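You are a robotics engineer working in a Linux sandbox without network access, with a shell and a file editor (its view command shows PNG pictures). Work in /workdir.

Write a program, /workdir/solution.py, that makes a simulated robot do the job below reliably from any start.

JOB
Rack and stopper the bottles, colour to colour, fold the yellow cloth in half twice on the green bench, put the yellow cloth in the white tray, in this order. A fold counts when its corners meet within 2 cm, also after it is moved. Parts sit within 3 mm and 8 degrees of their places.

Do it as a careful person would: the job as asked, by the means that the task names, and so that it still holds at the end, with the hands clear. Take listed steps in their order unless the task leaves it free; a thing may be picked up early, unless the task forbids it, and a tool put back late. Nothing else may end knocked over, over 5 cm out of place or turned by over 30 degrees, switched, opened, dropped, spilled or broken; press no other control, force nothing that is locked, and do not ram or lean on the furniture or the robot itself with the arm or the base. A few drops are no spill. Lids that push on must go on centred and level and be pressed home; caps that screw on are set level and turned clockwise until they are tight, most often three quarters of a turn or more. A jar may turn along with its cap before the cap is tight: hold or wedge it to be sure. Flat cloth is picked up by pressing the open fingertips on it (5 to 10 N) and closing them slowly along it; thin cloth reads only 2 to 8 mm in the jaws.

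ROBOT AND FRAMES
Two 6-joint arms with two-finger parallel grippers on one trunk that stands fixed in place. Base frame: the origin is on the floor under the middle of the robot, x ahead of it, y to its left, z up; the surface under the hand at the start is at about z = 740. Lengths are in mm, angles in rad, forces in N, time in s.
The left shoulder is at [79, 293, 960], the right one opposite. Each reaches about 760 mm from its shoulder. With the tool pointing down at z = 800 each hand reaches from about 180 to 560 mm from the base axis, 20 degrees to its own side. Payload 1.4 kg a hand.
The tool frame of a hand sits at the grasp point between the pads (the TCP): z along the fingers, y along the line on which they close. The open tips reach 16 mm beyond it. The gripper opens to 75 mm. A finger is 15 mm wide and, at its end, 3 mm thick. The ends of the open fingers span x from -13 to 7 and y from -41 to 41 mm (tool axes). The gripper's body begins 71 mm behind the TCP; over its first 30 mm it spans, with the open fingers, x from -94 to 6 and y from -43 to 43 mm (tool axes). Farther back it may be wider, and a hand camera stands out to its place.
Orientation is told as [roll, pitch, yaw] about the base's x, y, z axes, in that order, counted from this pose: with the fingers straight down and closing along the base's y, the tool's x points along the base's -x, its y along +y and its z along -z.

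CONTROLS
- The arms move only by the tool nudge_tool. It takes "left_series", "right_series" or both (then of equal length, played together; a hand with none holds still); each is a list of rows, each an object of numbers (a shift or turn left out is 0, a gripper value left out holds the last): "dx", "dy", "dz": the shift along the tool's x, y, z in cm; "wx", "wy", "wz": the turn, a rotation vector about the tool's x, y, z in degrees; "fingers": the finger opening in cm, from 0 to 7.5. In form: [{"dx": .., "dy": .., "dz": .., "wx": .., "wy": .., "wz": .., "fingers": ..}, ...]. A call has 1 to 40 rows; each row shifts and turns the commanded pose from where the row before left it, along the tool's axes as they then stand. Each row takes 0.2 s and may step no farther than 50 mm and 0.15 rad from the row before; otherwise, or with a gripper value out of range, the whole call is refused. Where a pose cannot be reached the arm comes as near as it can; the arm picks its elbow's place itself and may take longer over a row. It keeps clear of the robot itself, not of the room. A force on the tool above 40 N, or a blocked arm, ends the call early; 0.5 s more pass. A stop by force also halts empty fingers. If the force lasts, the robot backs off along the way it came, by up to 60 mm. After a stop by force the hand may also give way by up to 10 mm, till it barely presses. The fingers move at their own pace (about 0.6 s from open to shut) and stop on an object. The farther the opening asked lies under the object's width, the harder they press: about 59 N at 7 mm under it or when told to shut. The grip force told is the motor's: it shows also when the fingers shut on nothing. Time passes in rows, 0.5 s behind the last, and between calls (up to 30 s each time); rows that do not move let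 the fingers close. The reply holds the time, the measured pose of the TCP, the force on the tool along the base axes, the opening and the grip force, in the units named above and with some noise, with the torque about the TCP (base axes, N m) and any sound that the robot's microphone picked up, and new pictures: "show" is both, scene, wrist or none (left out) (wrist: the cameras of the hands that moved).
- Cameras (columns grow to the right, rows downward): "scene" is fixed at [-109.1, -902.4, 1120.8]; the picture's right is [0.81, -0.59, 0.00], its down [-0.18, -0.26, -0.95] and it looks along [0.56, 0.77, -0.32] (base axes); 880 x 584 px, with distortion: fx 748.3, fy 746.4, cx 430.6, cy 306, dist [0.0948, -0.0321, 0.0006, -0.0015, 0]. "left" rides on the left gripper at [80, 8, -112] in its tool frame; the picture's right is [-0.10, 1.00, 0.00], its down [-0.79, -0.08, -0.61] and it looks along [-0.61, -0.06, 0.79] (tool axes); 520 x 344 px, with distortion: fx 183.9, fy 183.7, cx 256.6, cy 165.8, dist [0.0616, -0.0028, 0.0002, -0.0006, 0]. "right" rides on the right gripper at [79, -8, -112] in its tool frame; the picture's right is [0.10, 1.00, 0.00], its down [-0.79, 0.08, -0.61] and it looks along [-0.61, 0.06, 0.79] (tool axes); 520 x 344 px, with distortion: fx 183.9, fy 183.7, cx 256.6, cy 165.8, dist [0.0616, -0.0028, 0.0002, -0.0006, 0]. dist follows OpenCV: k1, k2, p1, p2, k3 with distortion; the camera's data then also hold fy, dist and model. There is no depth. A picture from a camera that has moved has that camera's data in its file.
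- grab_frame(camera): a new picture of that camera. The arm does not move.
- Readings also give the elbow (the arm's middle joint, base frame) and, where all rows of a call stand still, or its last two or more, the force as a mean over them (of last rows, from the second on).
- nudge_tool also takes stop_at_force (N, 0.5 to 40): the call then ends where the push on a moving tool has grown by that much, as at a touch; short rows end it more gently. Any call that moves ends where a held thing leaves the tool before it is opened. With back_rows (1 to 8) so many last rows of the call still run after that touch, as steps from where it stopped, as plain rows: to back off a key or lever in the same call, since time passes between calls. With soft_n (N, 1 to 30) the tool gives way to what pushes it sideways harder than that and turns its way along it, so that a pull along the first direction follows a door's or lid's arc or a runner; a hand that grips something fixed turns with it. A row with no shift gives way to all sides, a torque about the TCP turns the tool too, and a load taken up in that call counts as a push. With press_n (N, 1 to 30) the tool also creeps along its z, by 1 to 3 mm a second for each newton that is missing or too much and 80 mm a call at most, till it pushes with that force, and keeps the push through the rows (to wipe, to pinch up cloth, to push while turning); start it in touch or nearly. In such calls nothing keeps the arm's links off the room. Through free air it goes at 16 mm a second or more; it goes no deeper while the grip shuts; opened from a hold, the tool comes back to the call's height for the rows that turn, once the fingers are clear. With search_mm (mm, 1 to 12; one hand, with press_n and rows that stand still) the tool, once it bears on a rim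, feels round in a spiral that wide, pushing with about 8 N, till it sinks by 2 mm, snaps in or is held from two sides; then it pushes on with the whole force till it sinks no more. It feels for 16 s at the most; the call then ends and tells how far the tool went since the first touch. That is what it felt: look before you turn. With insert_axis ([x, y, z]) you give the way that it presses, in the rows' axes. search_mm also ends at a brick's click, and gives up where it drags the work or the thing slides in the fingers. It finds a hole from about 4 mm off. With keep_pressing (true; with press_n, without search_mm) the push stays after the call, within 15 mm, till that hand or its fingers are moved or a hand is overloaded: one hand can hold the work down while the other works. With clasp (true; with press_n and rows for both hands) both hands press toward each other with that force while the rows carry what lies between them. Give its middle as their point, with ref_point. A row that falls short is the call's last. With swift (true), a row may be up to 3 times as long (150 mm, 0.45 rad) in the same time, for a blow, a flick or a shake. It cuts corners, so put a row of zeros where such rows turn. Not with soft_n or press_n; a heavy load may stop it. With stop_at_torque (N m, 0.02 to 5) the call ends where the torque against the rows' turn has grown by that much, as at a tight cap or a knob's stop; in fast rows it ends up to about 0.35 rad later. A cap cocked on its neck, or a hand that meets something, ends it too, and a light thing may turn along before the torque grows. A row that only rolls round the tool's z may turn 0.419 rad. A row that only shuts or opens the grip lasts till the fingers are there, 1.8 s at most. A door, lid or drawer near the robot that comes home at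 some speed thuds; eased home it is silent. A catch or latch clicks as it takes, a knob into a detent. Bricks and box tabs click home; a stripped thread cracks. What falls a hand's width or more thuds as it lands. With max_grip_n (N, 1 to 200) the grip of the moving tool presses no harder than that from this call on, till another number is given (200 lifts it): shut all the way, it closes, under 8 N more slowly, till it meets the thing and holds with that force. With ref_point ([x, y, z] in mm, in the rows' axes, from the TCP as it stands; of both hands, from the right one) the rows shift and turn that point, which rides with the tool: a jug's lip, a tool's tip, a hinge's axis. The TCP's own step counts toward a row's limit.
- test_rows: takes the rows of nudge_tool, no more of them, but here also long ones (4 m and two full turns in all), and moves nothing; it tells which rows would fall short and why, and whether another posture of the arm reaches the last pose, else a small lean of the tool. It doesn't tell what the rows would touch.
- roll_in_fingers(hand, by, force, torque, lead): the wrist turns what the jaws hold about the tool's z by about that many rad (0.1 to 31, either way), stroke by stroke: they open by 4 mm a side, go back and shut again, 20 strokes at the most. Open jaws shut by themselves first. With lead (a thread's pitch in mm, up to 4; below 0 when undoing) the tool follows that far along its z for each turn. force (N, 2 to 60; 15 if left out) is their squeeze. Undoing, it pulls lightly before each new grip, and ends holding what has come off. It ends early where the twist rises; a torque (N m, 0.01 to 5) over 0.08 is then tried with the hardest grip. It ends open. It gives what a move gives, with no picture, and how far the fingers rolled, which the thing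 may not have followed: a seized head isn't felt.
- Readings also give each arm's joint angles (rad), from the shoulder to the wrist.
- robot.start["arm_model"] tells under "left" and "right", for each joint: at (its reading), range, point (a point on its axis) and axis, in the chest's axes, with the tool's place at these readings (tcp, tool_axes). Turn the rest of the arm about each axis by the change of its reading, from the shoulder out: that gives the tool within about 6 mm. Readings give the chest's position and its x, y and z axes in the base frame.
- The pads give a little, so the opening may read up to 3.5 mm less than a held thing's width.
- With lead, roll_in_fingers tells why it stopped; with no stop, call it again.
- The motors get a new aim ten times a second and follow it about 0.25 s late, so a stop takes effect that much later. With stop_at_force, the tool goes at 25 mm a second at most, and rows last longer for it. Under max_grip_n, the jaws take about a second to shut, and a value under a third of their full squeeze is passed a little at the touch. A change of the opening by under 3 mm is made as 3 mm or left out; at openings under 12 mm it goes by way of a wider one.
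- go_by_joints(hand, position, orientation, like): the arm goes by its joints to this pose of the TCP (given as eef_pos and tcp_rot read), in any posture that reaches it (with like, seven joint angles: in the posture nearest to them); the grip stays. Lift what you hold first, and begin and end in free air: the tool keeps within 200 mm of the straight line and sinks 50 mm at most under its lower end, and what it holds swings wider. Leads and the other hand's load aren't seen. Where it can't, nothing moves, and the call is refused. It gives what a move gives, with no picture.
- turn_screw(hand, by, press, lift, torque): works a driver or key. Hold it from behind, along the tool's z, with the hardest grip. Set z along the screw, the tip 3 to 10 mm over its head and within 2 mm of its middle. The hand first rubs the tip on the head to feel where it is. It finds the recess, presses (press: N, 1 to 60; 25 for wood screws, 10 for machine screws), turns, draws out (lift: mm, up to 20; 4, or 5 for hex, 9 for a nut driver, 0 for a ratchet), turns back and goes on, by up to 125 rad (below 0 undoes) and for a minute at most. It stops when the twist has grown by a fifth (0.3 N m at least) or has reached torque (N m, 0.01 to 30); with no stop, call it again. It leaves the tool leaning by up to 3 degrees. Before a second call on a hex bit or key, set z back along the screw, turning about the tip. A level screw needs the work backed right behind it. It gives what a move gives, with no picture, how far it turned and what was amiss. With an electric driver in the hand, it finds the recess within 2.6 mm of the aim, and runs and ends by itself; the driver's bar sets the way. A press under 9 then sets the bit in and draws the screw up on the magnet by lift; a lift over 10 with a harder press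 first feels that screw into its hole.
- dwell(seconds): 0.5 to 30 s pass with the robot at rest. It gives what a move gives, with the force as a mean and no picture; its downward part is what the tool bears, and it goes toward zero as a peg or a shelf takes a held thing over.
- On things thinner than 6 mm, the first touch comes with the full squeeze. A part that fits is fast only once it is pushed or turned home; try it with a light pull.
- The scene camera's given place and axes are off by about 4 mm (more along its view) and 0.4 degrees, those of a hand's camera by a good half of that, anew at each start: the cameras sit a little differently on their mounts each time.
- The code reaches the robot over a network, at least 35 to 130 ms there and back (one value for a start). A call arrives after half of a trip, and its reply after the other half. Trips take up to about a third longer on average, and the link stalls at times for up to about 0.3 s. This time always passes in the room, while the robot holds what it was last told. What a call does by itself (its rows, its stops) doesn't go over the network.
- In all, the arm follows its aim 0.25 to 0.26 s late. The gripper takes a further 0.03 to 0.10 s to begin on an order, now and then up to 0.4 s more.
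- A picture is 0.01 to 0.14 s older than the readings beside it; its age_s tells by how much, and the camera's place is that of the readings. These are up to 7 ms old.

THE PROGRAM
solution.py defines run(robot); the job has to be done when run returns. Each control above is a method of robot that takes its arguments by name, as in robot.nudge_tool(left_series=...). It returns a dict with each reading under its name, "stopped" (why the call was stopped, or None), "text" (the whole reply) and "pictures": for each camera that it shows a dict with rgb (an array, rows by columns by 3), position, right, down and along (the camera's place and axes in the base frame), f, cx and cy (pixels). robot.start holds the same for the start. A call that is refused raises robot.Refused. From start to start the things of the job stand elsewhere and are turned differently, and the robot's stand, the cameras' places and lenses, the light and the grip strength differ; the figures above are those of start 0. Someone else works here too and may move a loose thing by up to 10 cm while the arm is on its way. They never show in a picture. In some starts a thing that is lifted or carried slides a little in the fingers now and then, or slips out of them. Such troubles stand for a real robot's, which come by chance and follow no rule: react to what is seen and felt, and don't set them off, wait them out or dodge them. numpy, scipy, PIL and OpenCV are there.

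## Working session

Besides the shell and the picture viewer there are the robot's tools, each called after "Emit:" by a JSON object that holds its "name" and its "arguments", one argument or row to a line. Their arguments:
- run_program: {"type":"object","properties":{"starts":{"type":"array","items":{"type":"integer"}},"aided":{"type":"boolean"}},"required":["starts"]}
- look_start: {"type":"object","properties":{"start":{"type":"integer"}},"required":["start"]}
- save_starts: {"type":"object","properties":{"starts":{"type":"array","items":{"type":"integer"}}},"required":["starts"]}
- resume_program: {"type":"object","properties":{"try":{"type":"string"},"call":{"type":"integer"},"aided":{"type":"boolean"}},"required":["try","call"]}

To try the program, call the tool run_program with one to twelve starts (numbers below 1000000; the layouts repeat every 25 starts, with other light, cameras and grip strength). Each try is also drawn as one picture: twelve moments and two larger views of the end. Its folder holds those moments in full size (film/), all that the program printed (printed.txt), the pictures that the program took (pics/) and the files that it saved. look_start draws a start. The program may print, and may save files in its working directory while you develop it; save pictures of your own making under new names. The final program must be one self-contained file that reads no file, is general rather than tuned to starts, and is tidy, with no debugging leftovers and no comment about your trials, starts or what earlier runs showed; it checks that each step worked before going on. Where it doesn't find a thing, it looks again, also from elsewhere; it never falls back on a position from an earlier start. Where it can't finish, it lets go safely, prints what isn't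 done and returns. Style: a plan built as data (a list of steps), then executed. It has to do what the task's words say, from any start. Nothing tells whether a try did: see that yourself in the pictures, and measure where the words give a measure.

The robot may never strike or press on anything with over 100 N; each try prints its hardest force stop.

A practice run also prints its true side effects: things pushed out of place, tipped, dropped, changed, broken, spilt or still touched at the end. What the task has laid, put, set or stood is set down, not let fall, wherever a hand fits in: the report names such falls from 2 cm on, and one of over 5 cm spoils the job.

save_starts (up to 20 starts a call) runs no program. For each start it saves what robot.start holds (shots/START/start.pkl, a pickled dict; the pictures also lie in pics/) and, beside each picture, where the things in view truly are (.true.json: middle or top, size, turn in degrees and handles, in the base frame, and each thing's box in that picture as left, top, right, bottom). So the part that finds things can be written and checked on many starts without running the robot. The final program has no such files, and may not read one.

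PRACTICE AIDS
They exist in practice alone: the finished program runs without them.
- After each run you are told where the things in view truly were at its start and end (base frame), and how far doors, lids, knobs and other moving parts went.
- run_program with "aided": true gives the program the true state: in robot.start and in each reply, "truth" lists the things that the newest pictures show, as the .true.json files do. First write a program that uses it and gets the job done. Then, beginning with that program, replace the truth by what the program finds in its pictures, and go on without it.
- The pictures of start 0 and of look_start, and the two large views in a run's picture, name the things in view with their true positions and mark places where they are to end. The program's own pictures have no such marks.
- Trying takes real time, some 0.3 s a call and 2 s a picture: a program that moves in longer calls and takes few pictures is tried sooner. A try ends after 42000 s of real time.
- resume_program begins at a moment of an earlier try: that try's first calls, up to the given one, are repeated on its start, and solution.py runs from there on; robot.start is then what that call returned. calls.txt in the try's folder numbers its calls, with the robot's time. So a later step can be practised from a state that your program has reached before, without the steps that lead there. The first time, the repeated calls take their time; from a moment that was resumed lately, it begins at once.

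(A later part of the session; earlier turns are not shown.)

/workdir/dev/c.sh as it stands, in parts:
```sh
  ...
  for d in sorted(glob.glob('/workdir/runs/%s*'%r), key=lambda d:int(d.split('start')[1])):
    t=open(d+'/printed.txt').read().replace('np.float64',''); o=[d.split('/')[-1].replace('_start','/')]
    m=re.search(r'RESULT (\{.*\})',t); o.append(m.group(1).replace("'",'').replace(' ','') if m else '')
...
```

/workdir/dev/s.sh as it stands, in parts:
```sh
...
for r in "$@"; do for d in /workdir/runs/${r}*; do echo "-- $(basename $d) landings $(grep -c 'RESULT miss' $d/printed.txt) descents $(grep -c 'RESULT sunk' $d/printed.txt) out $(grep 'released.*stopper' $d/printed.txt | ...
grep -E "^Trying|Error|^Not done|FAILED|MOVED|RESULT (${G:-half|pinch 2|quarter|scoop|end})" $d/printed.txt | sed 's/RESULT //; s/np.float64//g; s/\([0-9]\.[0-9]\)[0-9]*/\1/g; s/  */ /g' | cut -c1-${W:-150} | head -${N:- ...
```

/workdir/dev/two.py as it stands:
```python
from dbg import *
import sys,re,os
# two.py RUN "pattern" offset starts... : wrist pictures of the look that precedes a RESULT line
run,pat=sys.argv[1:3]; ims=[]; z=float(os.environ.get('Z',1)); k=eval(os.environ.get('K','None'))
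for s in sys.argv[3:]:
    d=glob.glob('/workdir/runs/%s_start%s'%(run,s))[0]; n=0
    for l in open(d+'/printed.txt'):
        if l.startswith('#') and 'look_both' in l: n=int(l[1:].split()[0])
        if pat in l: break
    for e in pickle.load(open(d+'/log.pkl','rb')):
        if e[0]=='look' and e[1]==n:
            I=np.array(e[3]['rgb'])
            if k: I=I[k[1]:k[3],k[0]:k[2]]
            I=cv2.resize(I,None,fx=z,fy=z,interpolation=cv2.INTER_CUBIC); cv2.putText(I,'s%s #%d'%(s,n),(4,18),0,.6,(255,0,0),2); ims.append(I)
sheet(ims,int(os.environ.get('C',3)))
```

Emit:
{"name": "run_program", "arguments": {
  "starts": [0,1,2,3,4,5,6,7,8,9,10,11],
  "aided": true
}}

```text
start 0: the program ran to its end; ended at 200 s after 109 calls; force stops 0; side effects: none; picture: runs/058_start0/film.png
truly, at the start (base frame, mm): bottle rack middle [440.0, 160.0, 753.0], turned -90.0 degrees; red density bottle middle [638.0, 95.0, 783.0], turned -90.0 degrees; red stopper middle [569.0, 167.0, 765.0], turned -90.0 degrees; blue density bottle middle [639.0, 239.0, 783.0], turned -90.0 degrees; blue stopper middle [568.0, 95.0, 765.0], turned -90.0 degrees; black density bottle middle [639.0, 167.0, 783.0], turned -90.0 degrees; black stopper middle [569.0, 239.0, 765.0], turned -90.0 degrees; yellow cloth middle [514.0, -160.0, 741.0], its own corners [[367.0, -326.0, 741.0], [664.0, -329.0, 742.0], [662.0, 10.0, 741.0], [364.0, 6.0, 746.0]], 100% lying open; green bench top [520.0, -160.0, 740.0], turned -90.0 degrees; cloth tray top [510.0, -490.0, 744.0], turned -90.0 degrees; bottle tray middle [609.0, 167.0, 748.0], turned -90.0 degrees; white tray middle [510.0, -490.0, 752.0], turned -90.0 degrees; density bottle leaflet middle [785.0, -198.0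, 873.0], turned -95.0 degrees
truly, at the end (base frame, mm): bottle rack middle [440.0, 160.0, 753.0], turned -90.0 degrees; red density bottle middle [638.0, 95.0, 783.0], turned -90.0 degrees; red stopper middle [569.0, 167.0, 765.0], turned -90.0 degrees; blue density bottle middle [639.0, 239.0, 783.0], turned -90.0 degrees; blue stopper middle [568.0, 95.0, 765.0], turned -90.0 degrees; black density bottle middle [639.0, 167.0, 783.0], turned -90.0 degrees; black stopper middle [569.0, 239.0, 765.0], turned -90.0 degrees; yellow cloth middle [504.0, -493.0, 749.0], its own corners [[580.0, -421.0, 746.0], [588.0, -436.0, 745.0], [594.0, -427.0, 745.0], [575.0, -418.0, 747.0]], 27% lying open; green bench top [520.0, -160.0, 740.0], turned -90.0 degrees; cloth tray top [510.0, -490.0, 744.0], turned -90.0 degrees; white tray middle [510.0, -490.0, 752.0], turned -90.0 degrees

start 1: the program ran to its end; ended at 212 s after 108 calls; force stops 0; side effects: none; picture: runs/058_start1/film.png
truly, at the start (base frame, mm): bottle rack middle [440.0, 310.0, 753.0], turned -90.0 degrees; red density bottle middle [626.0, 237.0, 783.0], turned -90.0 degrees; red stopper middle [556.0, 309.0, 765.0], turned -90.0 degrees; blue density bottle middle [626.0, 381.0, 783.0], turned -90.0 degrees; blue stopper middle [556.0, 237.0, 765.0], turned -90.0 degrees; black density bottle middle [626.0, 309.0, 783.0], turned -90.0 degrees; black stopper middle [556.0, 381.0, 765.0], turned -90.0 degrees; yellow cloth middle [514.0, -10.0, 741.0], its own corners [[367.0, -176.0, 741.0], [664.0, -179.0, 742.0], [662.0, 160.0, 741.0], [364.0, 156.0, 746.0]], 100% lying open; green bench top [520.0, -10.0, 740.0], turned -90.0 degrees; cloth tray top [510.0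, -340.0, 744.0], turned -90.0 degrees; white tray middle [510.0, -340.0, 752.0], turned -90.0 degrees
truly, at the end (base frame, mm): bottle rack middle [440.0, 310.0, 753.0], turned -90.0 degrees; red density bottle middle [626.0, 237.0, 783.0], turned -90.0 degrees; red stopper middle [556.0, 309.0, 765.0], turned -90.0 degrees; blue density bottle middle [626.0, 381.0, 783.0], turned -90.0 degrees; blue stopper middle [556.0, 237.0, 765.0], turned -90.0 degrees; black density bottle middle [626.0, 309.0, 783.0], turned -90.0 degrees; black stopper middle [556.0, 381.0, 765.0], turned -90.0 degrees; yellow cloth middle [506.0, -343.0, 751.0], its own corners [[587.0, -276.0, 746.0], [585.0, -281.0, 745.0], [584.0, -273.0, 749.0], [585.0, -273.0, 747.0]], 26% lying open; green bench top [520.0, -10.0, 740.0], turned -90.0 degrees; cloth tray top [510.0, -340.0, 744.0], turned -90.0 degrees; white tray middle [510.0, -340.0, 752.0], turned -90.0 degrees

start 2: the program ran to its end; ended at 212 s after 109 calls; force stops 0; side effects: none; picture: runs/058_start2/film.png
truly, at the start (base frame, mm): bottle rack middle [440.0, 260.0, 753.0], turned -90.0 degrees; red density bottle middle [637.0, 177.0, 783.0], turned -90.0 degrees; red stopper middle [568.0, 249.0, 765.0], turned -90.0 degrees; blue density bottle middle [638.0, 321.0, 783.0], turned -90.0 degrees; blue stopper middle [567.0, 177.0, 765.0], turned -90.0 degrees; black density bottle middle [638.0, 249.0, 783.0], turned -90.0 degrees; black stopper middle [568.0, 321.0, 765.0], turned -90.0 degrees; yellow cloth middle [514.0, -60.0, 741.0], its own corners [[367.0, -226.0, 741.0], [664.0, -229.0, 742.0], [662.0, 110.0, 741.0], [364.0, 106.0, 746.0]], 100% lying open; green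 bench top [520.0, -60.0, 740.0], turned -90.0 degrees; cloth tray top [510.0, -390.0, 744.0], turned -90.0 degrees; white tray middle [510.0, -390.0, 752.0], turned -90.0 degrees
truly, at the end (base frame, mm): bottle rack middle [440.0, 260.0, 753.0], turned -90.0 degrees; red density bottle middle [637.0, 177.0, 783.0], turned -90.0 degrees; red stopper middle [568.0, 249.0, 765.0], turned -90.0 degrees; blue density bottle middle [638.0, 321.0, 783.0], turned -90.0 degrees; blue stopper middle [567.0, 177.0, 765.0], turned -90.0 degrees; black density bottle middle [638.0, 249.0, 783.0], turned -90.0 degrees; black stopper middle [568.0, 321.0, 765.0], turned -90.0 degrees; yellow cloth middle [502.0, -393.0, 748.0], its own corners [[579.0, -323.0, 746.0], [577.0, -324.0, 745.0], [591.0, -326.0, 749.0], [588.0, -326.0, 747.0]], 27% lying open; green bench top [520.0, -60.0, 740.0], turned -90.0 degrees; cloth tray top [510.0, -390.0, 744.0], turned -90.0 degrees; white tray middle [510.0, -390.0, 752.0], turned -90.0 degrees
truly, parts that move: chest of test sheets this monday drawer slides from 0 (shut) to 260 (open) mm: 0 at the start, 0 to 0 on the way, 0 at the end; chest of test sheets this tuesday drawer slides from 0 (shut) to 260 (open) mm: 0 at the start, 0 to 0 on the way, 0 at the end

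start 3: the program ran to its end; ended at 234 s after 143 calls; force stops 0; side effects: none; picture: runs/058_start3/film.png
truly, at the start (base frame, mm): bottle rack middle [440.0, 210.0, 753.0], turned -90.0 degrees; red density bottle middle [641.0, 131.0, 783.0], turned -86.0 degrees; red stopper middle [566.0, 198.0, 765.0], turned -86.0 degrees; blue density bottle middle [631.0, 275.0, 783.0], turned -86.0 degrees; blue stopper middle [571.0, 126.0, 765.0], turned -86.0 degrees; black density bottle middle [636.0, 203.0, 783.0], turned -86.0 degrees; black stopper middle [561.0, 270.0, 765.0], turned -86.0 degrees; yellow cloth middle [514.0, -110.0, 741.0], its own corners [[367.0, -276.0, 741.0], [664.0, -279.0, 742.0], [662.0, 60.0, 741.0], [364.0, 56.0, 746.0]], 100% lying open; green bench top [520.0, -110.0, 740.0], turned -90.0 degrees; cloth tray top [510.0, -440.0, 744.0], turned -90.0 degrees
truly, at the end (base frame, mm): bottle rack middle [440.0, 210.0, 753.0], turned -90.0 degrees; red density bottle middle [641.0, 131.0, 783.0], turned -86.0 degrees; red stopper middle [566.0, 198.0, 765.0], turned -86.0 degrees; blue density bottle middle [631.0, 275.0, 783.0], turned -86.0 degrees; blue stopper middle [571.0, 126.0, 765.0], turned -86.0 degrees; black density bottle middle [636.0, 203.0, 783.0], turned -86.0 degrees; black stopper middle [561.0, 270.0, 765.0], turned -86.0 degrees; yellow cloth middle [395.0, -140.0, 755.0], its own corners [[449.0, -206.0, 741.0], [421.0, -90.0, 764.0], [444.0, -104.0, 748.0], [399.0, 18.0, 751.0]], 24% lying open; green bench top [520.0, -110.0, 740.0], turned -90.0 degrees; cloth tray top [510.0, -440.0, 744.0], turned -90.0 degrees; white tray middle [510.0, -440.0, 752.0], turned -90.0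 degrees

start 4: the program ran to its end; ended at 202 s after 109 calls; force stops 0; side effects: none; picture: runs/058_start4/film.png
truly, at the start (base frame, mm): bottle rack middle [440.0, 260.0, 753.0], turned -90.0 degrees; red density bottle middle [624.0, 176.0, 783.0], turned -89.0 degrees; red stopper middle [553.0, 247.0, 765.0], turned -89.0 degrees; blue density bottle middle [622.0, 320.0, 783.0], turned -89.0 degrees; blue stopper middle [554.0, 175.0, 765.0], turned -89.0 degrees; black density bottle middle [623.0, 248.0, 783.0], turned -89.0 degrees; black stopper middle [552.0, 319.0, 765.0], turned -89.0 degrees; yellow cloth middle [514.0, -60.0, 741.0], its own corners [[367.0, -226.0, 741.0], [664.0, -229.0, 742.0], [662.0, 110.0, 741.0], [364.0, 106.0, 746.0]], 100% lying open; green bench top [520.0, -60.0, 740.0], turned -90.0 degrees; cloth tray top [510.0, -390.0, 744.0], turned -90.0 degrees
truly, at the end (base frame, mm): bottle rack middle [440.0, 260.0, 753.0], turned -90.0 degrees; red density bottle middle [624.0, 176.0, 783.0], turned -89.0 degrees; red stopper middle [553.0, 247.0, 765.0], turned -89.0 degrees; blue density bottle middle [622.0, 320.0, 783.0], turned -89.0 degrees; blue stopper middle [554.0, 175.0, 765.0], turned -89.0 degrees; black density bottle middle [623.0, 248.0, 783.0], turned -89.0 degrees; black stopper middle [552.0, 319.0, 765.0], turned -89.0 degrees; yellow cloth middle [499.0, -394.0, 748.0], its own corners [[577.0, -324.0, 746.0], [576.0, -326.0, 745.0], [585.0, -326.0, 749.0], [582.0, -327.0, 747.0]], 26% lying open; green bench top [520.0, -60.0, 740.0], turned -90.0 degrees; cloth tray top [510.0, -390.0, 744.0], turned -90.0 degrees; white tray middle [510.0, -390.0, 752.0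], turned -90.0 degrees
truly, parts that move: chest of test sheets this monday drawer slides from 0 (shut) to 260 (open) mm: 0 at the start, 0 to 0 on the way, 0 at the end

start 5: the program ran to its end; ended at 285 s after 174 calls; force stops 0; side effects: none; picture: runs/058_start5/film.png
truly, at the start (base frame, mm): bottle rack middle [440.0, 360.0, 753.0], turned -90.0 degrees; red density bottle middle [620.0, 288.0, 783.0], turned -90.0 degrees; red stopper middle [550.0, 360.0, 765.0], turned -90.0 degrees; blue density bottle middle [620.0, 432.0, 783.0], turned -90.0 degrees; blue stopper middle [550.0, 288.0, 765.0], turned -90.0 degrees; black density bottle middle [620.0, 360.0, 783.0], turned -90.0 degrees; black stopper middle [550.0, 432.0, 765.0], turned -90.0 degrees; yellow cloth middle [514.0, 40.0, 741.0], its own corners [[367.0, -126.0, 741.0], [664.0, -129.0, 742.0], [662.0, 210.0, 741.0], [364.0, 206.0, 746.0]], 100% lying open; green bench top [520.0, 40.0, 740.0], turned -90.0 degrees; cloth tray top [510.0, -290.0, 744.0], turned -90.0 degrees; white tray middle [510.0, -290.0, 752.0], turned -90.0 degrees
truly, at the end (base frame, mm): bottle rack middle [440.0, 360.0, 753.0], turned -90.0 degrees; red density bottle middle [620.0, 288.0, 783.0], turned -90.0 degrees; red stopper middle [550.0, 360.0, 765.0], turned -90.0 degrees; blue density bottle middle [620.0, 432.0, 783.0], turned -90.0 degrees; blue stopper middle [550.0, 288.0, 765.0], turned -90.0 degrees; black density bottle middle [620.0, 360.0, 783.0], turned -90.0 degrees; black stopper middle [550.0, 432.0, 765.0], turned -90.0 degrees; yellow cloth middle [502.0, -261.0, 753.0], its own corners [[548.0, -169.0, 777.0], [618.0, -252.0, 745.0],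 [609.0, -244.0, 747.0], [496.0, -130.0, 762.0]], 33% lying open; green bench top [520.0, 40.0, 740.0], turned -90.0 degrees; cloth tray top [510.0, -290.0, 744.0], turned -90.0 degrees; white tray middle [510.0, -290.0, 752.0], turned -90.0 degrees; bottle tray middle [590.0, 360.0, 748.0], turned -90.0 degrees; density bottle leaflet middle [784.0, -31.0, 873.0], turned -89.0 degrees
truly, parts that move: chest of test sheets this monday drawer slides from 0 (shut) to 260 (open) mm: 0 at the start, 0 to 0 on the way, 0 at the end; chest of test sheets this tuesday drawer slides from 0 (shut) to 260 (open) mm: 0 at the start, 0 to 0 on the way, 0 at the end

start 6: the program ran to its end; ended at 231 s after 127 calls; force stops 0; side effects: none; picture: runs/058_start6/film.png
truly, at the start (base frame, mm): bottle rack middle [440.0, 310.0, 753.0], turned -90.0 degrees; red density bottle middle [626.0, 231.0, 783.0], turned -89.0 degrees; red stopper middle [555.0, 303.0, 765.0], turned -89.0 degrees; blue density bottle middle [624.0, 375.0, 783.0], turned -89.0 degrees; blue stopper middle [556.0, 231.0, 765.0], turned -89.0 degrees; black density bottle middle [625.0, 303.0, 783.0], turned -89.0 degrees; black stopper middle [554.0, 375.0, 765.0], turned -89.0 degrees; yellow cloth middle [514.0, -10.0, 741.0], its own corners [[367.0, -176.0, 741.0], [664.0, -179.0, 742.0], [662.0, 160.0, 741.0], [364.0, 156.0, 746.0]], 100% lying open; green bench top [520.0, -10.0, 740.0], turned -90.0 degrees; cloth tray top [510.0, -340.0, 744.0], turned -90.0 degrees; white tray middle [510.0, -340.0, 752.0], turned -90.0 degrees
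truly, at the end (base frame, mm): bottle rack middle [440.0, 310.0, 753.0], turned -90.0 degrees; red density bottle middle [626.0, 231.0, 783.0], turned -89.0 degrees; red stopper middle [555.0, 303.0, 765.0], turned -89.0 degrees; blue density bottle middle [624.0, 375.0, 783.0], turned -89.0 degrees; blue stopper middle [556.0, 231.0, 765.0], turned -89.0 degrees; black density bottle middle [625.0, 303.0, 783.0], turned -89.0 degrees; yellow cloth middle [502.0, -345.0, 749.0], its own corners [[577.0, -275.0, 746.0], [581.0, -279.0, 745.0], [590.0, -277.0, 747.0], [588.0, -280.0, 745.0]], 27% lying open; green bench top [520.0, -10.0, 740.0], turned -90.0 degrees; cloth tray top [510.0, -340.0, 744.0], turned -90.0 degrees; white tray middle [510.0, -340.0, 752.0], turned -90.0 degrees
truly, parts that move: chest of test sheets this monday drawer slides from 0 (shut) to 260 (open) mm: 0 at the start, 0 to 0 on the way, 0 at the end

start 7: the program ran to its end; ended at 216 s after 114 calls; force stops 0; side effects: none; picture: runs/058_start7/film.png
truly, at the start (base frame, mm): bottle rack middle [440.0, 360.0, 753.0], turned -90.0 degrees; red density bottle middle [622.0, 281.0, 783.0], turned -92.0 degrees; red stopper middle [554.0, 355.0, 765.0], turned -92.0 degrees; blue density bottle middle [626.0, 425.0, 783.0], turned -92.0 degrees; blue stopper middle [552.0, 284.0, 765.0], turned -92.0 degrees; black density bottle middle [624.0, 353.0, 783.0], turned -92.0 degrees; black stopper middle [556.0, 427.0, 765.0], turned -92.0 degrees; yellow cloth middle [514.0, 40.0, 741.0], its own corners [[367.0, -126.0, 741.0], [664.0, -129.0, 742.0], [662.0, 210.0, 741.0], [364.0, 206.0, 746.0]], 100% lying open; green bench top [520.0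, 40.0, 740.0], turned -90.0 degrees; cloth tray top [510.0, -290.0, 744.0], turned -90.0 degrees; white tray middle [510.0, -290.0, 752.0], turned -90.0 degrees
truly, at the end (base frame, mm): bottle rack middle [440.0, 360.0, 753.0], turned -90.0 degrees; red density bottle middle [622.0, 281.0, 783.0], turned -92.0 degrees; blue density bottle middle [626.0, 425.0, 783.0], turned -92.0 degrees; blue stopper middle [552.0, 284.0, 765.0], turned -92.0 degrees; black density bottle middle [624.0, 353.0, 783.0], turned -92.0 degrees; black stopper middle [556.0, 427.0, 765.0], turned -92.0 degrees; yellow cloth middle [503.0, -297.0, 748.0], its own corners [[587.0, -230.0, 746.0], [588.0, -235.0, 745.0], [579.0, -225.0, 749.0], [579.0, -225.0, 747.0]], 27% lying open; green bench top [520.0, 40.0, 740.0], turned -90.0 degrees; cloth tray top [510.0, -290.0, 744.0], turned -90.0 degrees; white tray middle [510.0, -290.0, 752.0], turned -90.0 degrees; bottle tray middle [594.0, 354.0, 748.0], turned -92.0 degrees

start 8: the program ran to its end; ended at 209 s after 109 calls; force stops 0; side effects: none; picture: runs/058_start8/film.png
truly, at the start (base frame, mm): bottle rack middle [440.0, 210.0, 753.0], turned -90.0 degrees; red density bottle middle [632.0, 119.0, 783.0], turned -90.0 degrees; red stopper middle [562.0, 191.0, 765.0], turned -90.0 degrees; blue density bottle middle [631.0, 263.0, 783.0], turned -90.0 degrees; blue stopper middle [562.0, 119.0, 765.0], turned -90.0 degrees; black density bottle middle [632.0, 191.0, 783.0], turned -90.0 degrees; black stopper middle [561.0, 263.0, 765.0], turned -90.0 degrees; yellow cloth middle [514.0, -110.0, 741.0], its own corners [[367.0, -276.0, 741.0], [664.0, -279.0, 742.0], [662.0, 60.0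, 741.0], [364.0, 56.0, 746.0]], 100% lying open; green bench top [520.0, -110.0, 740.0], turned -90.0 degrees; cloth tray top [510.0, -440.0, 744.0], turned -90.0 degrees
truly, at the end (base frame, mm): bottle rack middle [440.0, 210.0, 753.0], turned -90.0 degrees; red density bottle middle [632.0, 119.0, 783.0], turned -90.0 degrees; red stopper middle [562.0, 191.0, 765.0], turned -90.0 degrees; blue density bottle middle [631.0, 263.0, 783.0], turned -90.0 degrees; blue stopper middle [562.0, 119.0, 765.0], turned -90.0 degrees; black density bottle middle [632.0, 191.0, 783.0], turned -90.0 degrees; black stopper middle [561.0, 263.0, 765.0], turned -90.0 degrees; yellow cloth middle [503.0, -447.0, 748.0], its own corners [[584.0, -380.0, 746.0], [579.0, -380.0, 745.0], [591.0, -382.0, 749.0], [589.0, -382.0, 748.0]], 26% lying open; green bench top [520.0, -110.0, 740.0], turned -90.0 degrees; cloth tray top [510.0, -440.0, 744.0], turned -90.0 degrees; white tray middle [510.0, -440.0, 752.0], turned -90.0 degrees

start 9: the program ran to its end; ended at 219 s after 133 calls; force stops 0; side effects: none; picture: runs/058_start9/film.png
truly, at the start (base frame, mm): bottle rack middle [440.0, 310.0, 753.0], turned -90.0 degrees; red density bottle middle [639.0, 221.0, 783.0], turned -87.0 degrees; red stopper middle [565.0, 289.0, 765.0], turned -87.0 degrees; blue density bottle middle [631.0, 365.0, 783.0], turned -87.0 degrees; blue stopper middle [569.0, 217.0, 765.0], turned -87.0 degrees; black density bottle middle [635.0, 293.0, 783.0], turned -87.0 degrees; black stopper middle [561.0, 361.0, 765.0], turned -87.0 degrees; yellow cloth middle [514.0, -10.0, 741.0], its own corners [[367.0, -176.0, 741.0], [664.0, -179.0, 742.0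], [662.0, 160.0, 741.0], [364.0, 156.0, 746.0]], 100% lying open; green bench top [520.0, -10.0, 740.0], turned -90.0 degrees; cloth tray top [510.0, -340.0, 744.0], turned -90.0 degrees
truly, at the end (base frame, mm): bottle rack middle [440.0, 310.0, 753.0], turned -90.0 degrees; red density bottle middle [639.0, 221.0, 783.0], turned -87.0 degrees; red stopper middle [565.0, 289.0, 765.0], turned -87.0 degrees; blue density bottle middle [631.0, 365.0, 783.0], turned -87.0 degrees; blue stopper middle [569.0, 217.0, 765.0], turned -87.0 degrees; black density bottle middle [635.0, 293.0, 783.0], turned -87.0 degrees; black stopper middle [561.0, 361.0, 765.0], turned -87.0 degrees; yellow cloth middle [386.0, -36.0, 752.0], its own corners [[485.0, -67.0, 741.0], [405.0, 6.0, 761.0], [438.0, -6.0, 766.0], [366.0, 123.0, 745.0]], 26% lying open; green bench top [520.0, -10.0, 740.0], turned -90.0 degrees; cloth tray top [510.0, -340.0, 744.0], turned -90.0 degrees; white tray middle [510.0, -340.0, 752.0], turned -90.0 degrees

start 10: the program ran to its end; ended at 221 s after 121 calls; force stops 0; side effects: none; picture: runs/058_start10/film.png
truly, at the start (base frame, mm): bottle rack middle [440.0, 260.0, 753.0], turned -90.0 degrees; red density bottle middle [639.0, 187.0, 783.0], turned -89.0 degrees; red stopper middle [567.0, 257.0, 765.0], turned -89.0 degrees; blue density bottle middle [635.0, 331.0, 783.0], turned -89.0 degrees; blue stopper middle [569.0, 185.0, 765.0], turned -89.0 degrees; black density bottle middle [637.0, 259.0, 783.0], turned -89.0 degrees; black stopper middle [565.0, 329.0, 765.0], turned -89.0 degrees; yellow cloth middle [514.0, -60.0, 741.0], its own corners [[367.0, -226.0, 741.0], [664.0, -229.0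, 742.0], [662.0, 110.0, 741.0], [364.0, 106.0, 746.0]], 100% lying open; green bench top [520.0, -60.0, 740.0], turned -90.0 degrees; cloth tray top [510.0, -390.0, 744.0], turned -90.0 degrees; white tray middle [510.0, -390.0, 752.0], turned -90.0 degrees
truly, at the end (base frame, mm): bottle rack middle [440.0, 260.0, 753.0], turned -90.0 degrees; red density bottle middle [639.0, 187.0, 783.0], turned -89.0 degrees; red stopper middle [567.0, 257.0, 765.0], turned -89.0 degrees; blue density bottle middle [635.0, 331.0, 783.0], turned -89.0 degrees; blue stopper middle [569.0, 185.0, 765.0], turned -89.0 degrees; black density bottle middle [637.0, 259.0, 783.0], turned -89.0 degrees; yellow cloth middle [508.0, -399.0, 748.0], its own corners [[586.0, -329.0, 746.0], [582.0, -330.0, 745.0], [595.0, -332.0, 749.0], [593.0, -331.0, 748.0]], 26% lying open; green bench top [520.0, -60.0, 740.0], turned -90.0 degrees; cloth tray top [510.0, -390.0, 744.0], turned -90.0 degrees; white tray middle [510.0, -390.0, 752.0], turned -90.0 degrees

start 11: the program ran to its end; ended at 181 s after 97 calls; force stops 0; side effects: none; picture: runs/058_start11/film.png
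truly, at the start (base frame, mm): bottle rack middle [440.0, 260.0, 753.0], turned -90.0 degrees; red density bottle middle [630.0, 167.0, 783.0], turned -89.0 degrees; red stopper middle [559.0, 238.0, 765.0], turned -89.0 degrees; blue density bottle middle [627.0, 311.0, 783.0], turned -89.0 degrees; blue stopper middle [560.0, 166.0, 765.0], turned -89.0 degrees; black density bottle middle [629.0, 239.0, 783.0], turned -89.0 degrees; black stopper middle [557.0, 310.0, 765.0], turned -89.0 degrees; yellow cloth middle [514.0, -60.0, 741.0], its own corners [[367.0, -226.0, 741.0], [664.0, -229.0, 742.0], [662.0, 110.0, 741.0], [364.0, 106.0, 746.0]], 100% lying open; green bench top [520.0, -60.0, 740.0], turned -90.0 degrees; cloth tray top [510.0, -390.0, 744.0], turned -90.0 degrees
truly, at the end (base frame, mm): bottle rack middle [440.0, 260.0, 753.0], turned -90.0 degrees; red density bottle middle [630.0, 167.0, 783.0], turned -89.0 degrees; red stopper middle [559.0, 238.0, 765.0], turned -89.0 degrees; blue density bottle middle [627.0, 311.0, 783.0], turned -89.0 degrees; blue stopper middle [560.0, 166.0, 765.0], turned -89.0 degrees; black density bottle middle [629.0, 239.0, 783.0], turned -89.0 degrees; black stopper middle [557.0, 310.0, 765.0], turned -89.0 degrees; yellow cloth middle [385.0, -81.0, 753.0], its own corners [[486.0, -116.0, 741.0], [412.0, -40.0, 768.0], [436.0, -48.0, 774.0], [343.0, 70.0, 741.0]], 30% lying open; green bench top [520.0, -60.0, 740.0], turned -90.0 degrees; cloth tray top [510.0, -390.0, 744.0], turned -90.0 degrees; white tray middle [510.0, -390.0, 752.0], turned -90.0 degrees
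```

```bash
cd /workdir/dev; ./c.sh 058 | sed 's/lay1:(.*))/lay1/'
```

```text
058/0 | {} | f1 R9,-1 L3,1 | p2 11,22 w3.8 | Q 55 [23,-9],[36,-41],[30,-10] h-10 | S 52 | E 22 [5,-3],[13,-18],[19,-9]
058/1 | {lay1} | f1 R-2,-2 L-1,-1 | p2 18,26 w5.0 | Q 12 [-5,-1],[-6,-10],[1,-6] h-27 | S 12 | E 9 [2,-3],[0,-8],[-1,0]
058/2 | {} | f1 R6,-3 L5,-1 | p2 9,23 w4.3 | Q 15 [-11,3],[-7,-1],[3,-1] h-18 | S 17 | E 15 [-9,3],[-11,2],[3,0]
058/3 | {lay1} | f1 R-1,-2 L0,-1 | p2 7,18 w2.0 | Q 230 [50,-224],[22,-108],[45,-122] h-1 | Q 230 [50,-224],[22,-108],[45,-122] h-3 | Q 230 [50,-224],[22,-108],[45,-122] h-5 | Q 230 [50,-224],[22,-108],[45,-122] h-5 | Trying to fold the cloth in half again: the cloth does not lie folded in four. | Trying to fold the cloth in half again: cannot find the corners of the cloth. | Trying to fold the cloth in half again: the cloth does not lie folded in four. | Trying to fold the cloth in half again: cannot find the corners of the cloth. | Trying to fold the cloth in half again: the cloth does not lie folded in four.
058/4 | {} | f1 R6,-2 L3,0 | p2 9,22 w4.3 | Q 11 [-9,-1],[-5,-6],[2,0] h-16 | S 15 | E 10 [-5,3],[-6,1],[3,1]
058/5 | {lay1} | f1 R1,-1 L0,0 | p2 11,23 w3.6 | Q 71 [47,-41],[51,-50],[38,-43] h-22 | S 71 | E 173 [52,-39],[122,-122],[113,-114] | E 173 [52,-39],[122,-122],[113,-114] | E 173 [52,-39],[122,-122],[113,-114] | E 173 [52,-39],[122,-122],[113,-114] | Trying to put the cloth in the white tray: the cloth does not lie within the tray. | Trying to put the cloth in the white tray: cannot find the corners of the cloth. | Trying to put the cloth in the white tray: the cloth does not lie within the tray. | Trying to put the cloth in the white tray: cannot find the corners of the cloth. | Trying to put the cloth in the white tray: the cloth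 does not lie within the tray.
058/6 | {} | f1 R6,-2 L2,0 | p2 13,23 w3.2 | Q 19 [-17,8],[-10,5],[0,4] h-14 | S 18 | E 13 [-11,5],[-7,1],[2,3]
058/7 | {lay1} | f1 R-1,-2 L-2,-2 | p2 16,26 w5.4 | Q 46 [4,-10],[-37,-27],[1,-9] h-25 | S 46 | E 14 [8,-5],[9,-10],[0,0]
058/8 | {} | f1 R4,-2 L2,0 | p2 9,23 w4.6 | Q 13 [-10,3],[-3,-2],[2,0] h-14 | S 14 | E 13 [-5,2],[-10,2],[2,0]
058/9 | {lay1} | f1 R-2,-3 L-2,-2 | p2 5,16 w2.0 | Q 224 [119,-190],[39,-117],[72,-129] h-10 | Q 224 [119,-190],[39,-117],[72,-129] h-11 | Q 224 [119,-190],[39,-117],[72,-129] h-13 | Q 224 [119,-190],[39,-117],[72,-129] h-13 | Trying to fold the cloth in half again: the cloth does not lie folded in four. | Trying to fold the cloth in half again: the cloth lies rumpled. | Trying to fold the cloth in half again: the cloth does not lie folded in four. | Trying to fold the cloth in half again: the cloth lies rumpled. | Trying to fold the cloth in half again: the cloth does not lie folded in four.
058/10 | {} | f1 R7,-1 L2,0 | p2 11,22 w3.8 | Q 10 [-8,0],[-3,-3],[2,0] h-16 | S 15 | E 14 [-7,2],[-11,1],[2,-1]
058/11 | {lay1} | f1 R0,-2 L1,-1 | p2 2,12 w2.4 | Q 235 [143,-186],[69,-110],[93,-118] h-13 | Q 235 [143,-186],[69,-110],[93,-118] h-13 | Q 235 [143,-186],[69,-110],[93,-118] h-13 | Q 235 [143,-186],[69,-110],[93,-118] h-13 | Trying to fold the cloth in half again: the cloth does not lie folded in four. | Trying to fold the cloth in half again: the cloth lies rumpled. | Trying to fold the cloth in half again: the cloth does not lie folded in four. | Trying to fold the cloth in half again: the cloth lies rumpled. | Trying to fold the cloth in half again: the cloth does not lie folded in four.
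```

```bash
cd /workdir/dev; for s in 0 5 7 2 8 3 9 11; do echo "-- $s"; grep -E "RESULT (inset|pinch 2|way|laid)" ../runs/058_start$s/printed.txt | sed 's/RESULT //; s/np.float64//g; s/\.0\b//g; s/, /,/g' | cut -c1-150; done
```

```text
-- 0
inset [[27,-167],[36,-168],[40,171],[37,170]]
pinch 2 [[12.9,22.7],[9.1,-21.6]] 3.8 10 true [[12,22],[11,24],[10,-21],[10,-20]]
way [ 388. -159.  768.] [[40,-144,1],[49,-143,4],[50,145,3],[47,145,1]] 3.8
way [ 388. -142.  859.] [[52,-65,1],[60,-62,2],[62,66,3],[59,66,1]] 3.8
way [390. -93. 924.] [[47,31,32],[48,24,32],[64,43,45],[49,31,36]] 3.6
way [389. -27. 917.] [[49,36,27],[51,28,26],[66,48,41],[49,40,31]] 3.6
way [389. -30. 901.] [[45,16,6],[51,10,7],[63,37,22],[42,24,9]] 3.6
way [ 387. -203.  866.] [[44,90,1],[69,32,1],[57,75,1],[34,94,2]] 3.6
way [ 392. -293.  754.] [[53,150,1],[66,118,1],[60,149,2],[30,158,1]] 3.6
laid at [ 422 -135  741] rel [[23,-8,0],[36,-40,0],[30,-9,1]] FAR 54
-- 5
inset [[37,-168],[38,-169],[38,170],[38,170]]
pinch 2 [[11.8,22.4],[10.7,-22.7]] 3.6 10 true [[10,22],[11,23],[12,-21],[11,-20]]
way [390.  39. 769.] [[50,-144,1],[52,-144,4],[50,147,2],[49,149,1]] 3.2
way [391.  57. 858.] [[82,-61,1],[83,-59,3],[64,82,2],[61,88,1]] 3.2
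way [391. 107. 925.] [[82,-1,44],[73,-18,45],[72,10,55],[69,11,34]] 2.4
way [392. 174. 920.] [[82,-7,36],[74,-25,39],[80,-1,54],[48,16,10]] 2
way [392. 167. 900.] [[64,9,9],[62,1,12],[65,30,27],[34,65,5]] 2
way [392.  -1. 867.] [[74,58,1],[76,48,1],[61,57,6],[35,108,1]] 2
way [392. -94. 753.] [[94,132,3],[98,122,1],[85,128,4],[46,172,1]] 2
laid at [438  78 741] rel [[48,-40,2],[52,-50,0],[39,-44,3]] FAR 72
-- 7
inset [[42,-167],[41,-169],[39,170],[41,172]]
pinch 2 [[13.6,21.6],[18.8,-31.2]] 5.4 10 true [[10,22],[11,24],[22,-27],[21,-27]]
way [384.  40. 774.] [[55,-143,1],[56,-144,4],[71,130,3],[71,133,1]] 5.1
way [383.  59. 863.] [[92,-52,4],[93,-54,7],[98,40,9],[98,41,1]] 5.1
way [382. 109. 924.] [[82,-33,51],[80,-41,52],[82,-19,58],[77,-23,45]] 5
way [384. 174. 922.] [[81,-31,47],[79,-39,47],[84,-20,57],[77,-20,42]] 5
way [383. 168. 900.] [[64,-26,17],[60,-35,19],[68,-15,29],[58,-14,14]] 5
way [381.  -1. 867.] [[82,28,1],[70,16,1],[91,41,13],[86,44,1]] 5
way [381. -95. 753.] [[102,119,1],[61,102,1],[99,120,4],[98,128,1]] 5
laid at [479  33 741] rel [[4,-9,0],[-37,-26,0],[1,-8,3]] FAR 45
-- 2
inset [[33,-165],[39,-168],[42,171],[37,172]]
pinch 2 [[10.3,18.6],[8.6,-27.2]] 4.3 10 true [[8,19],[8,22],[10,-23],[10,-23]]
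way [387. -62. 770.] [[43,-144,1],[49,-144,4],[57,142,2],[52,144,1]] 4.1
way [388. -43. 858.] [[66,-67,1],[71,-67,3],[79,66,3],[75,67,1]] 4.1
way [388.   7. 925.] [[72,11,40],[74,5,41],[76,30,49],[78,11,44]] 3.8
way [388.  73. 917.] [[72,15,31],[74,9,31],[76,33,42],[78,15,35]] 3.8
way [389.  69. 900.] [[64,-10,11],[67,-16,12],[64,-4,20],[68,-9,14]] 3.8
way [ 389. -102.  868.] [[74,48,1],[77,44,1],[81,40,5],[82,42,2]] 3.8
way [ 387. -194.  752.] [[75,137,2],[79,134,1],[88,133,3],[86,135,1]] 4.1
laid at [473 -59 741] rel [[-11,2,1],[-7,-1,0],[2,-2,2]] FAR 14
-- 8
inset [[35,-166],[39,-168],[40,171],[38,171]]
pinch 2 [[9.4,19.8],[8.9,-25.6]] 4.6 10 true [[8,19],[8,20],[10,-25],[10,-24]]
way [ 391. -113.  768.] [[44,-146,1],[48,-147,4],[53,141,2],[51,142,1]] 3.3
way [390. -95. 859.] [[62,-68,1],[66,-69,2],[78,56,3],[76,56,1]] 3.1
way [391. -45. 924.] [[64,-15,38],[63,-40,42],[68,-10,48],[69,-16,42]] 3.1
way [391.  20. 919.] [[61,-16,32],[63,-31,33],[70,1,44],[74,-4,38]] 3.1
way [392.  15. 901.] [[57,-5,11],[60,-14,12],[69,-1,27],[67,-6,17]] 3.1
way [ 392. -155.  864.] [[68,54,2],[73,48,1],[76,46,5],[76,48,2]] 3.1
way [ 395. -247.  755.] [[66,136,2],[72,132,1],[78,133,4],[76,133,2]] 3.1
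laid at [ 471 -114  742] rel [[-10,3,0],[-4,-1,-1],[2,0,2]] FAR 13
-- 3
inset [[38,-167],[37,-170],[40,169],[40,170]]
pinch 2 [[18.4,26.7],[-4,-9.6]] 2 10 true [[4,8],[18,27],[16,-23],[3,-7]]
way [ 385. -107.  767.] [[42,-161,1],[56,-143,2],[59,141,1],[43,163,1]] 1.9
way [385. -89. 858.] [[42,-179,1],[76,-39,1],[70,57,1],[43,145,1]] 1.9
way [386. -38. 925.] [[71,-202,2],[51,10,32],[55,16,41],[42,94,1]] 1.9
way [384.  27. 920.] [[69,-196,1],[49,19,27],[66,14,40],[46,33,1]] 1.9
way [384.  23. 900.] [[69,-192,1],[44,17,7],[66,12,23],[46,37,1]] 1.9
way [ 385. -147.  866.] [[71,-30,1],[31,105,15],[58,90,19],[27,197,1]] 1.9
way [ 388. -241.  754.] [[61,35,1],[33,149,27],[57,135,12],[17,257,16]] 1.9
laid at [405  16 756] rel [[44,-222,-15],[16,-108,11],[40,-122,-4]] FAR 227
-- 9
inset [[40,-165],[38,-168],[42,171],[44,173]]
pinch 2 [[13.7,21.1],[-3.2,-10.3]] 2 10 true [[5,10],[14,24],[16,-23],[3,-8]]
way [382. -11. 770.] [[44,-161,1],[57,-141,3],[58,141,1],[46,161,1]] 2
way [379.   7. 859.] [[47,-179,1],[81,-38,1],[72,60,1],[49,143,1]] 2
way [378.  55. 921.] [[46,-219,1],[54,16,29],[53,22,35],[50,95,1]] 2
way [380. 125. 921.] [[93,-179,1],[48,15,27],[69,10,41],[49,27,1]] 2
way [381. 118. 902.] [[93,-171,1],[44,25,8],[70,22,25],[49,34,1]] 2
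way [380. -52. 866.] [[102,-4,1],[25,99,27],[59,89,28],[12,194,1]] 2
way [ 381. -145.  751.] [[104,78,1],[24,149,22],[57,138,26],[-13,266,9]] 2
laid at [368 121 749] rel [[117,-188,-8],[37,-117,13],[70,-128,17]] FAR 222
-- 11
inset [[39,-167],[39,-169],[37,170],[36,171]]
pinch 2 [[11.8,16.7],[-7.8,-8.1]] 2.4 10 true [[5,10],[15,24],[19,-28],[4,-6]]
way [388. -58. 770.] [[44,-156,1],[55,-142,3],[56,142,1],[40,167,1]] 2.4
way [388. -38. 859.] [[44,-176,1],[77,-43,1],[70,55,1],[40,147,1]] 2.4
way [389.  12. 923.] [[63,-208,4],[49,6,28],[59,16,36],[39,97,1]] 2.4
way [388.  76. 918.] [[64,-188,1],[46,19,26],[69,22,39],[40,36,1]] 2.4
way [389.  74. 900.] [[63,-186,1],[42,16,6],[62,13,19],[39,38,1]] 2.4
way [388. -96. 866.] [[90,-20,1],[30,99,10],[53,96,22],[-2,190,1]] 2.4
way [ 386. -190.  752.] [[100,74,1],[26,149,29],[50,141,34],[-44,259,4]] 2.4
laid at [342  69 744] rel [[144,-185,-3],[70,-110,25],[94,-118,30]] FAR 234
```

```bash
cd /workdir/dev; K="(100,0,420,200)" Z=1.5 C=3 python3 two.py 058 "RESULT pinch 2" 0 2 8 5 7 1 3 9 11
```

```text
(no output)
```

View /workdir/pics/a.png

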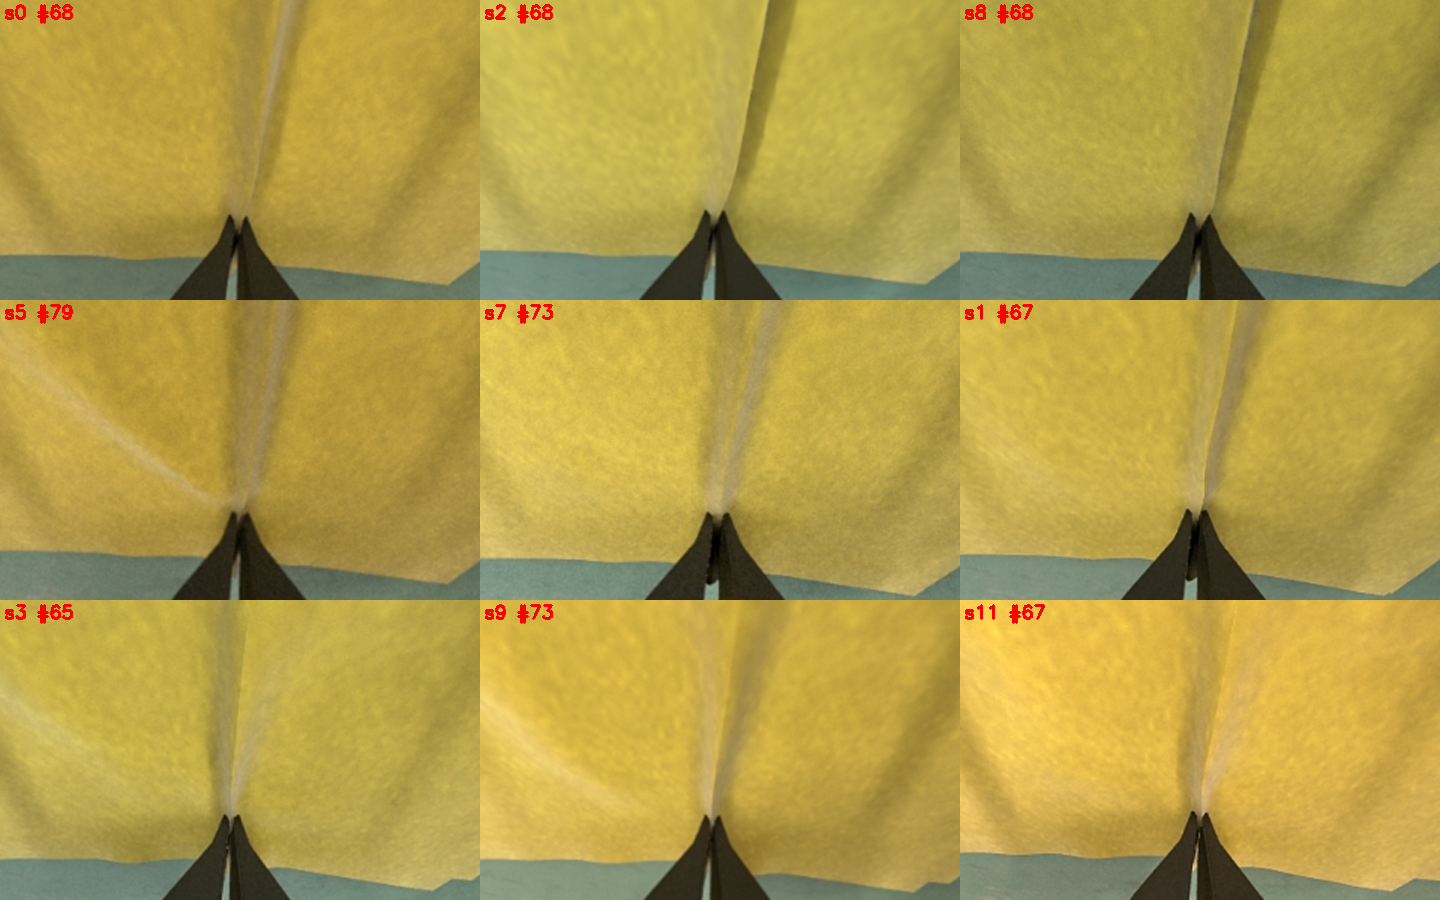

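```bash
cd /workdir/dev; cat f2.py; echo ------; cat g1.py; echo -----; cat g.sh; for s in 0 7 5 3 9 11; do grep -E "^#.*(push<press_on|shut_on_cloth)" ../runs/058_start$s/printed.txt | tail -2 | cut -c1-110; done
```

```text
BASE = ((130, 205), (125, 162), (0, 130), (-135, 14)); MID = ((120, 205), (110, 190), (-20, 130), (-135, 14)); STEEP = ((110, 205), (-135, 14))
VAR = {'b25r45': dict(yaw=25, roll=45), 'b45r45': dict(yaw=45, roll=45), 'b45r30': dict(yaw=45), 'b25r30': dict(yaw=25),
       'm45r45': dict(yaw=45, roll=45, way=MID), 'm25r45': dict(yaw=25, roll=45, way=MID), 'm45r30': dict(yaw=45, way=MID),
       's45r45': dict(yaw=45, roll=45, way=STEEP), 's25r45': dict(yaw=25, roll=45, way=STEEP), 'm0r45': dict(yaw=0, roll=45, way=MID)}
def lay(cell, arm, point, roll=30, tilt=10, way=BASE, step=12, yaw=0):
    y = tip_of(arm)[1] - point[1]
    cell.trace([{arm: tip_at(point + [0, y + 40], 120, tilt, 0, 20)}, {arm: tip_at(point + [0, y + 60], way[0][1], tilt, yaw, roll)},
                {arm: tip_at(point + [0, way[0][0]], way[0][1], tilt, yaw, roll)}], step=14)
    cell.send({arm: [{}] * 4}); C = true_corners(); hang = (C - tip_of(arm)).round().astype(int)
    cell.trace([{arm: tip_at(point + [0, y], h, tilt, yaw, roll)} for y, h in way[1:]], step=step)
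    return hang
def main(robot):
    cell = Cell(robot); find_parts(cell); go_on(cell, 7, 9)
    world, arm = cell.world, cell.right
    cell.move(cell.left, pose([230, 480, BENCH + 200], aim(10, 30)))
    for inset in (40, 44, 37, 48):
        expect_cloth(cell, (0.5, 1), (20, 60))
        if pinch_both_layers(cell, arm, inset, 10): break
        smooth_out(cell, arm)
    cell.push([arm], 0); point = tip_of(arm)[:2]
    cell.move(arm, shifted(arm.pose, UP * 30), step=9)
    names = list(VAR); k = PAR['k'] % 4
    for name in names[k:4] + names[:k] + names[4:]:
        try: hang = lay(cell, arm, point, **VAR[name])
        except Trouble as t: print('Trying', name, t); continue
        print('RESULT var', name, spread(), 'hang', hang.tolist(), arm.width)
------
def gather2(cell, arm, draw, count):
    cell.world.forget_cloth([corner.place[2] - BENCH for corner in cell.world.corners])
    start = arm.pose
    postures, leads = arm.plan([shifted(start, [-draw * k / count, 0, 0]) for k in range(1, count + 1)])
    rows, arm.lead = arm.rows_to(postures, leads), leads[-1]
    for row, width in zip(rows, np.linspace(PINCH_OPENING, LOOSE_OPENING, count + 1)[1:]): row["fingers"] = width / 10
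    cell.send({arm: rows}); cell.look(arm, ["corner"])
def crel(arm): return str((true_corners() - tip_of(arm))[:, :2].round().astype(int).tolist()).replace(' ', '')
def main(robot):
    cell = thaw(robot); world, arm = cell.world, cell.right
    if 'inset' in PAR:
        globals()['PINCH_OPENING'] = PAR.get('open', 42)
        cell.push([arm], 0); cell.rise(arm, BENCH + 100, step=12)
        press_on(cell, lambda: {arm: (world.cloth[1:3].mean(0) - PAR['inset'] * toward(cloth_heading(world)), cloth_heading(world) + PAR.get('yaw', 0))}, {arm: PAR.get('tilt0', 10)}, PAR.get('force', 7))
    print('RESULT pressed', tip_of(arm), crel(arm))
    if 'push' in PAR: cell.push([arm], PAR['push'])
    if PAR.get('count'): gather2(cell, arm, PAR.get('draw', 0), PAR['count']); print('RESULT loose', tip_of(arm), crel(arm), arm.width)
    cell.world.forget_cloth((5, 3, 3, 5)); shut_on_cloth(cell, [arm]); cell.look(arm, ["corner"]); print('RESULT shut', tip_of(arm), crel(arm), arm.width, cell.reply['right_finger_force'])
    cell.push([arm], 0); point = tip_of(arm)[:2]; tilt = PAR.get('tilt', 10)
    for station in [tip_at(point, 30, 10, 0), tip_at(point + [0, 20], 120, tilt, 0, 10)] + [tip_at(point + [0, y], h - (h > 100) * PAR.get('lower', 0), tilt, 0, r) for y, h, r in ((70, 185, 30), (135, 180, 40), (130, 160, 45), (-40, 126, 45), (-135, 12, 32))]:
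        cell.trace([{arm: station}], step=9)
        print("RESULT way", tip_of(arm).round(), (true_corners() - tip_of(arm) * [1, 1, 0] - UP * BENCH).round().astype(int).tolist(), arm.width, cell.reply['right_finger_force'])
    print('RESULT laid', spread())
-----
#!/bin/bash
for d in $(ls -d /workdir/runs/* | tail -${1:-1}); do echo $d; grep "RESULT\|TROUBLE\|Error" $d/printed.txt | awk '/RESULT way/{n++; if(n!=5&&n!=6) next} {print}' | cut -c8-140; done
#67 119s grip<shut_on_cloth:1489<fold_across:1565 R[ 390.  -161.8  759.6] t10 w3.8 F[-2. -0.  9.] 
#96 173s grip<shut_on_cloth:1489<scoop:1603 R[ 390.6 -300.1  765.6] t43 w3.4 F[-2.  2.  4.] 
#72 131s grip<shut_on_cloth:1489<fold_across:1565 R[384.1  38.  759.1] t10 w5.4 F[ 0. -1.  9.] 
#101 188s grip<shut_on_cloth:1489<scoop:1603 R[ 384.5 -103.3  766.8] t39 w3.0 F[1. 1. 3.] 
#78 139s grip<shut_on_cloth:1489<fold_across:1565 R[392.6  38.3 760.4] t10 w3.6 F[-1. -2.  9.] 
#107 194s grip<shut_on_cloth:1489<scoop:1603 R[ 388.2 -105.8  759.4] t36 w2.0 F[1. 1. 2.] 
#63 116s push<press_on:1477<fold_across:1560 R[ 386.9 -107.4  759.4] t10 w41.7 F[-0.  1. 10.] 
#64 119s grip<shut_on_cloth:1489<fold_across:1565 R[ 387.  -107.4  759.4] t10 w2.0 F[-0. -0. 10.] 
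#71 126s push<press_on:1477<fold_across:1560 R[383.6 -15.8 759.8] t9 w41.7 F[ 0. -0. 11.] 
#72 128s grip<shut_on_cloth:1489<fold_across:1565 R[383.4 -14.2 759.7] t9 w2.0 F[ 1. -0. 11.] 
#65 119s push<press_on:1477<fold_across:1560 R[390.  -55.6 759. ] t10 w41.6 F[ 1.  1. 11.] 
#66 125s grip<shut_on_cloth:1489<fold_across:1565 R[389.3 -56.7 759. ] t10 w2.4 F[ 0.  2. 11.] 
```

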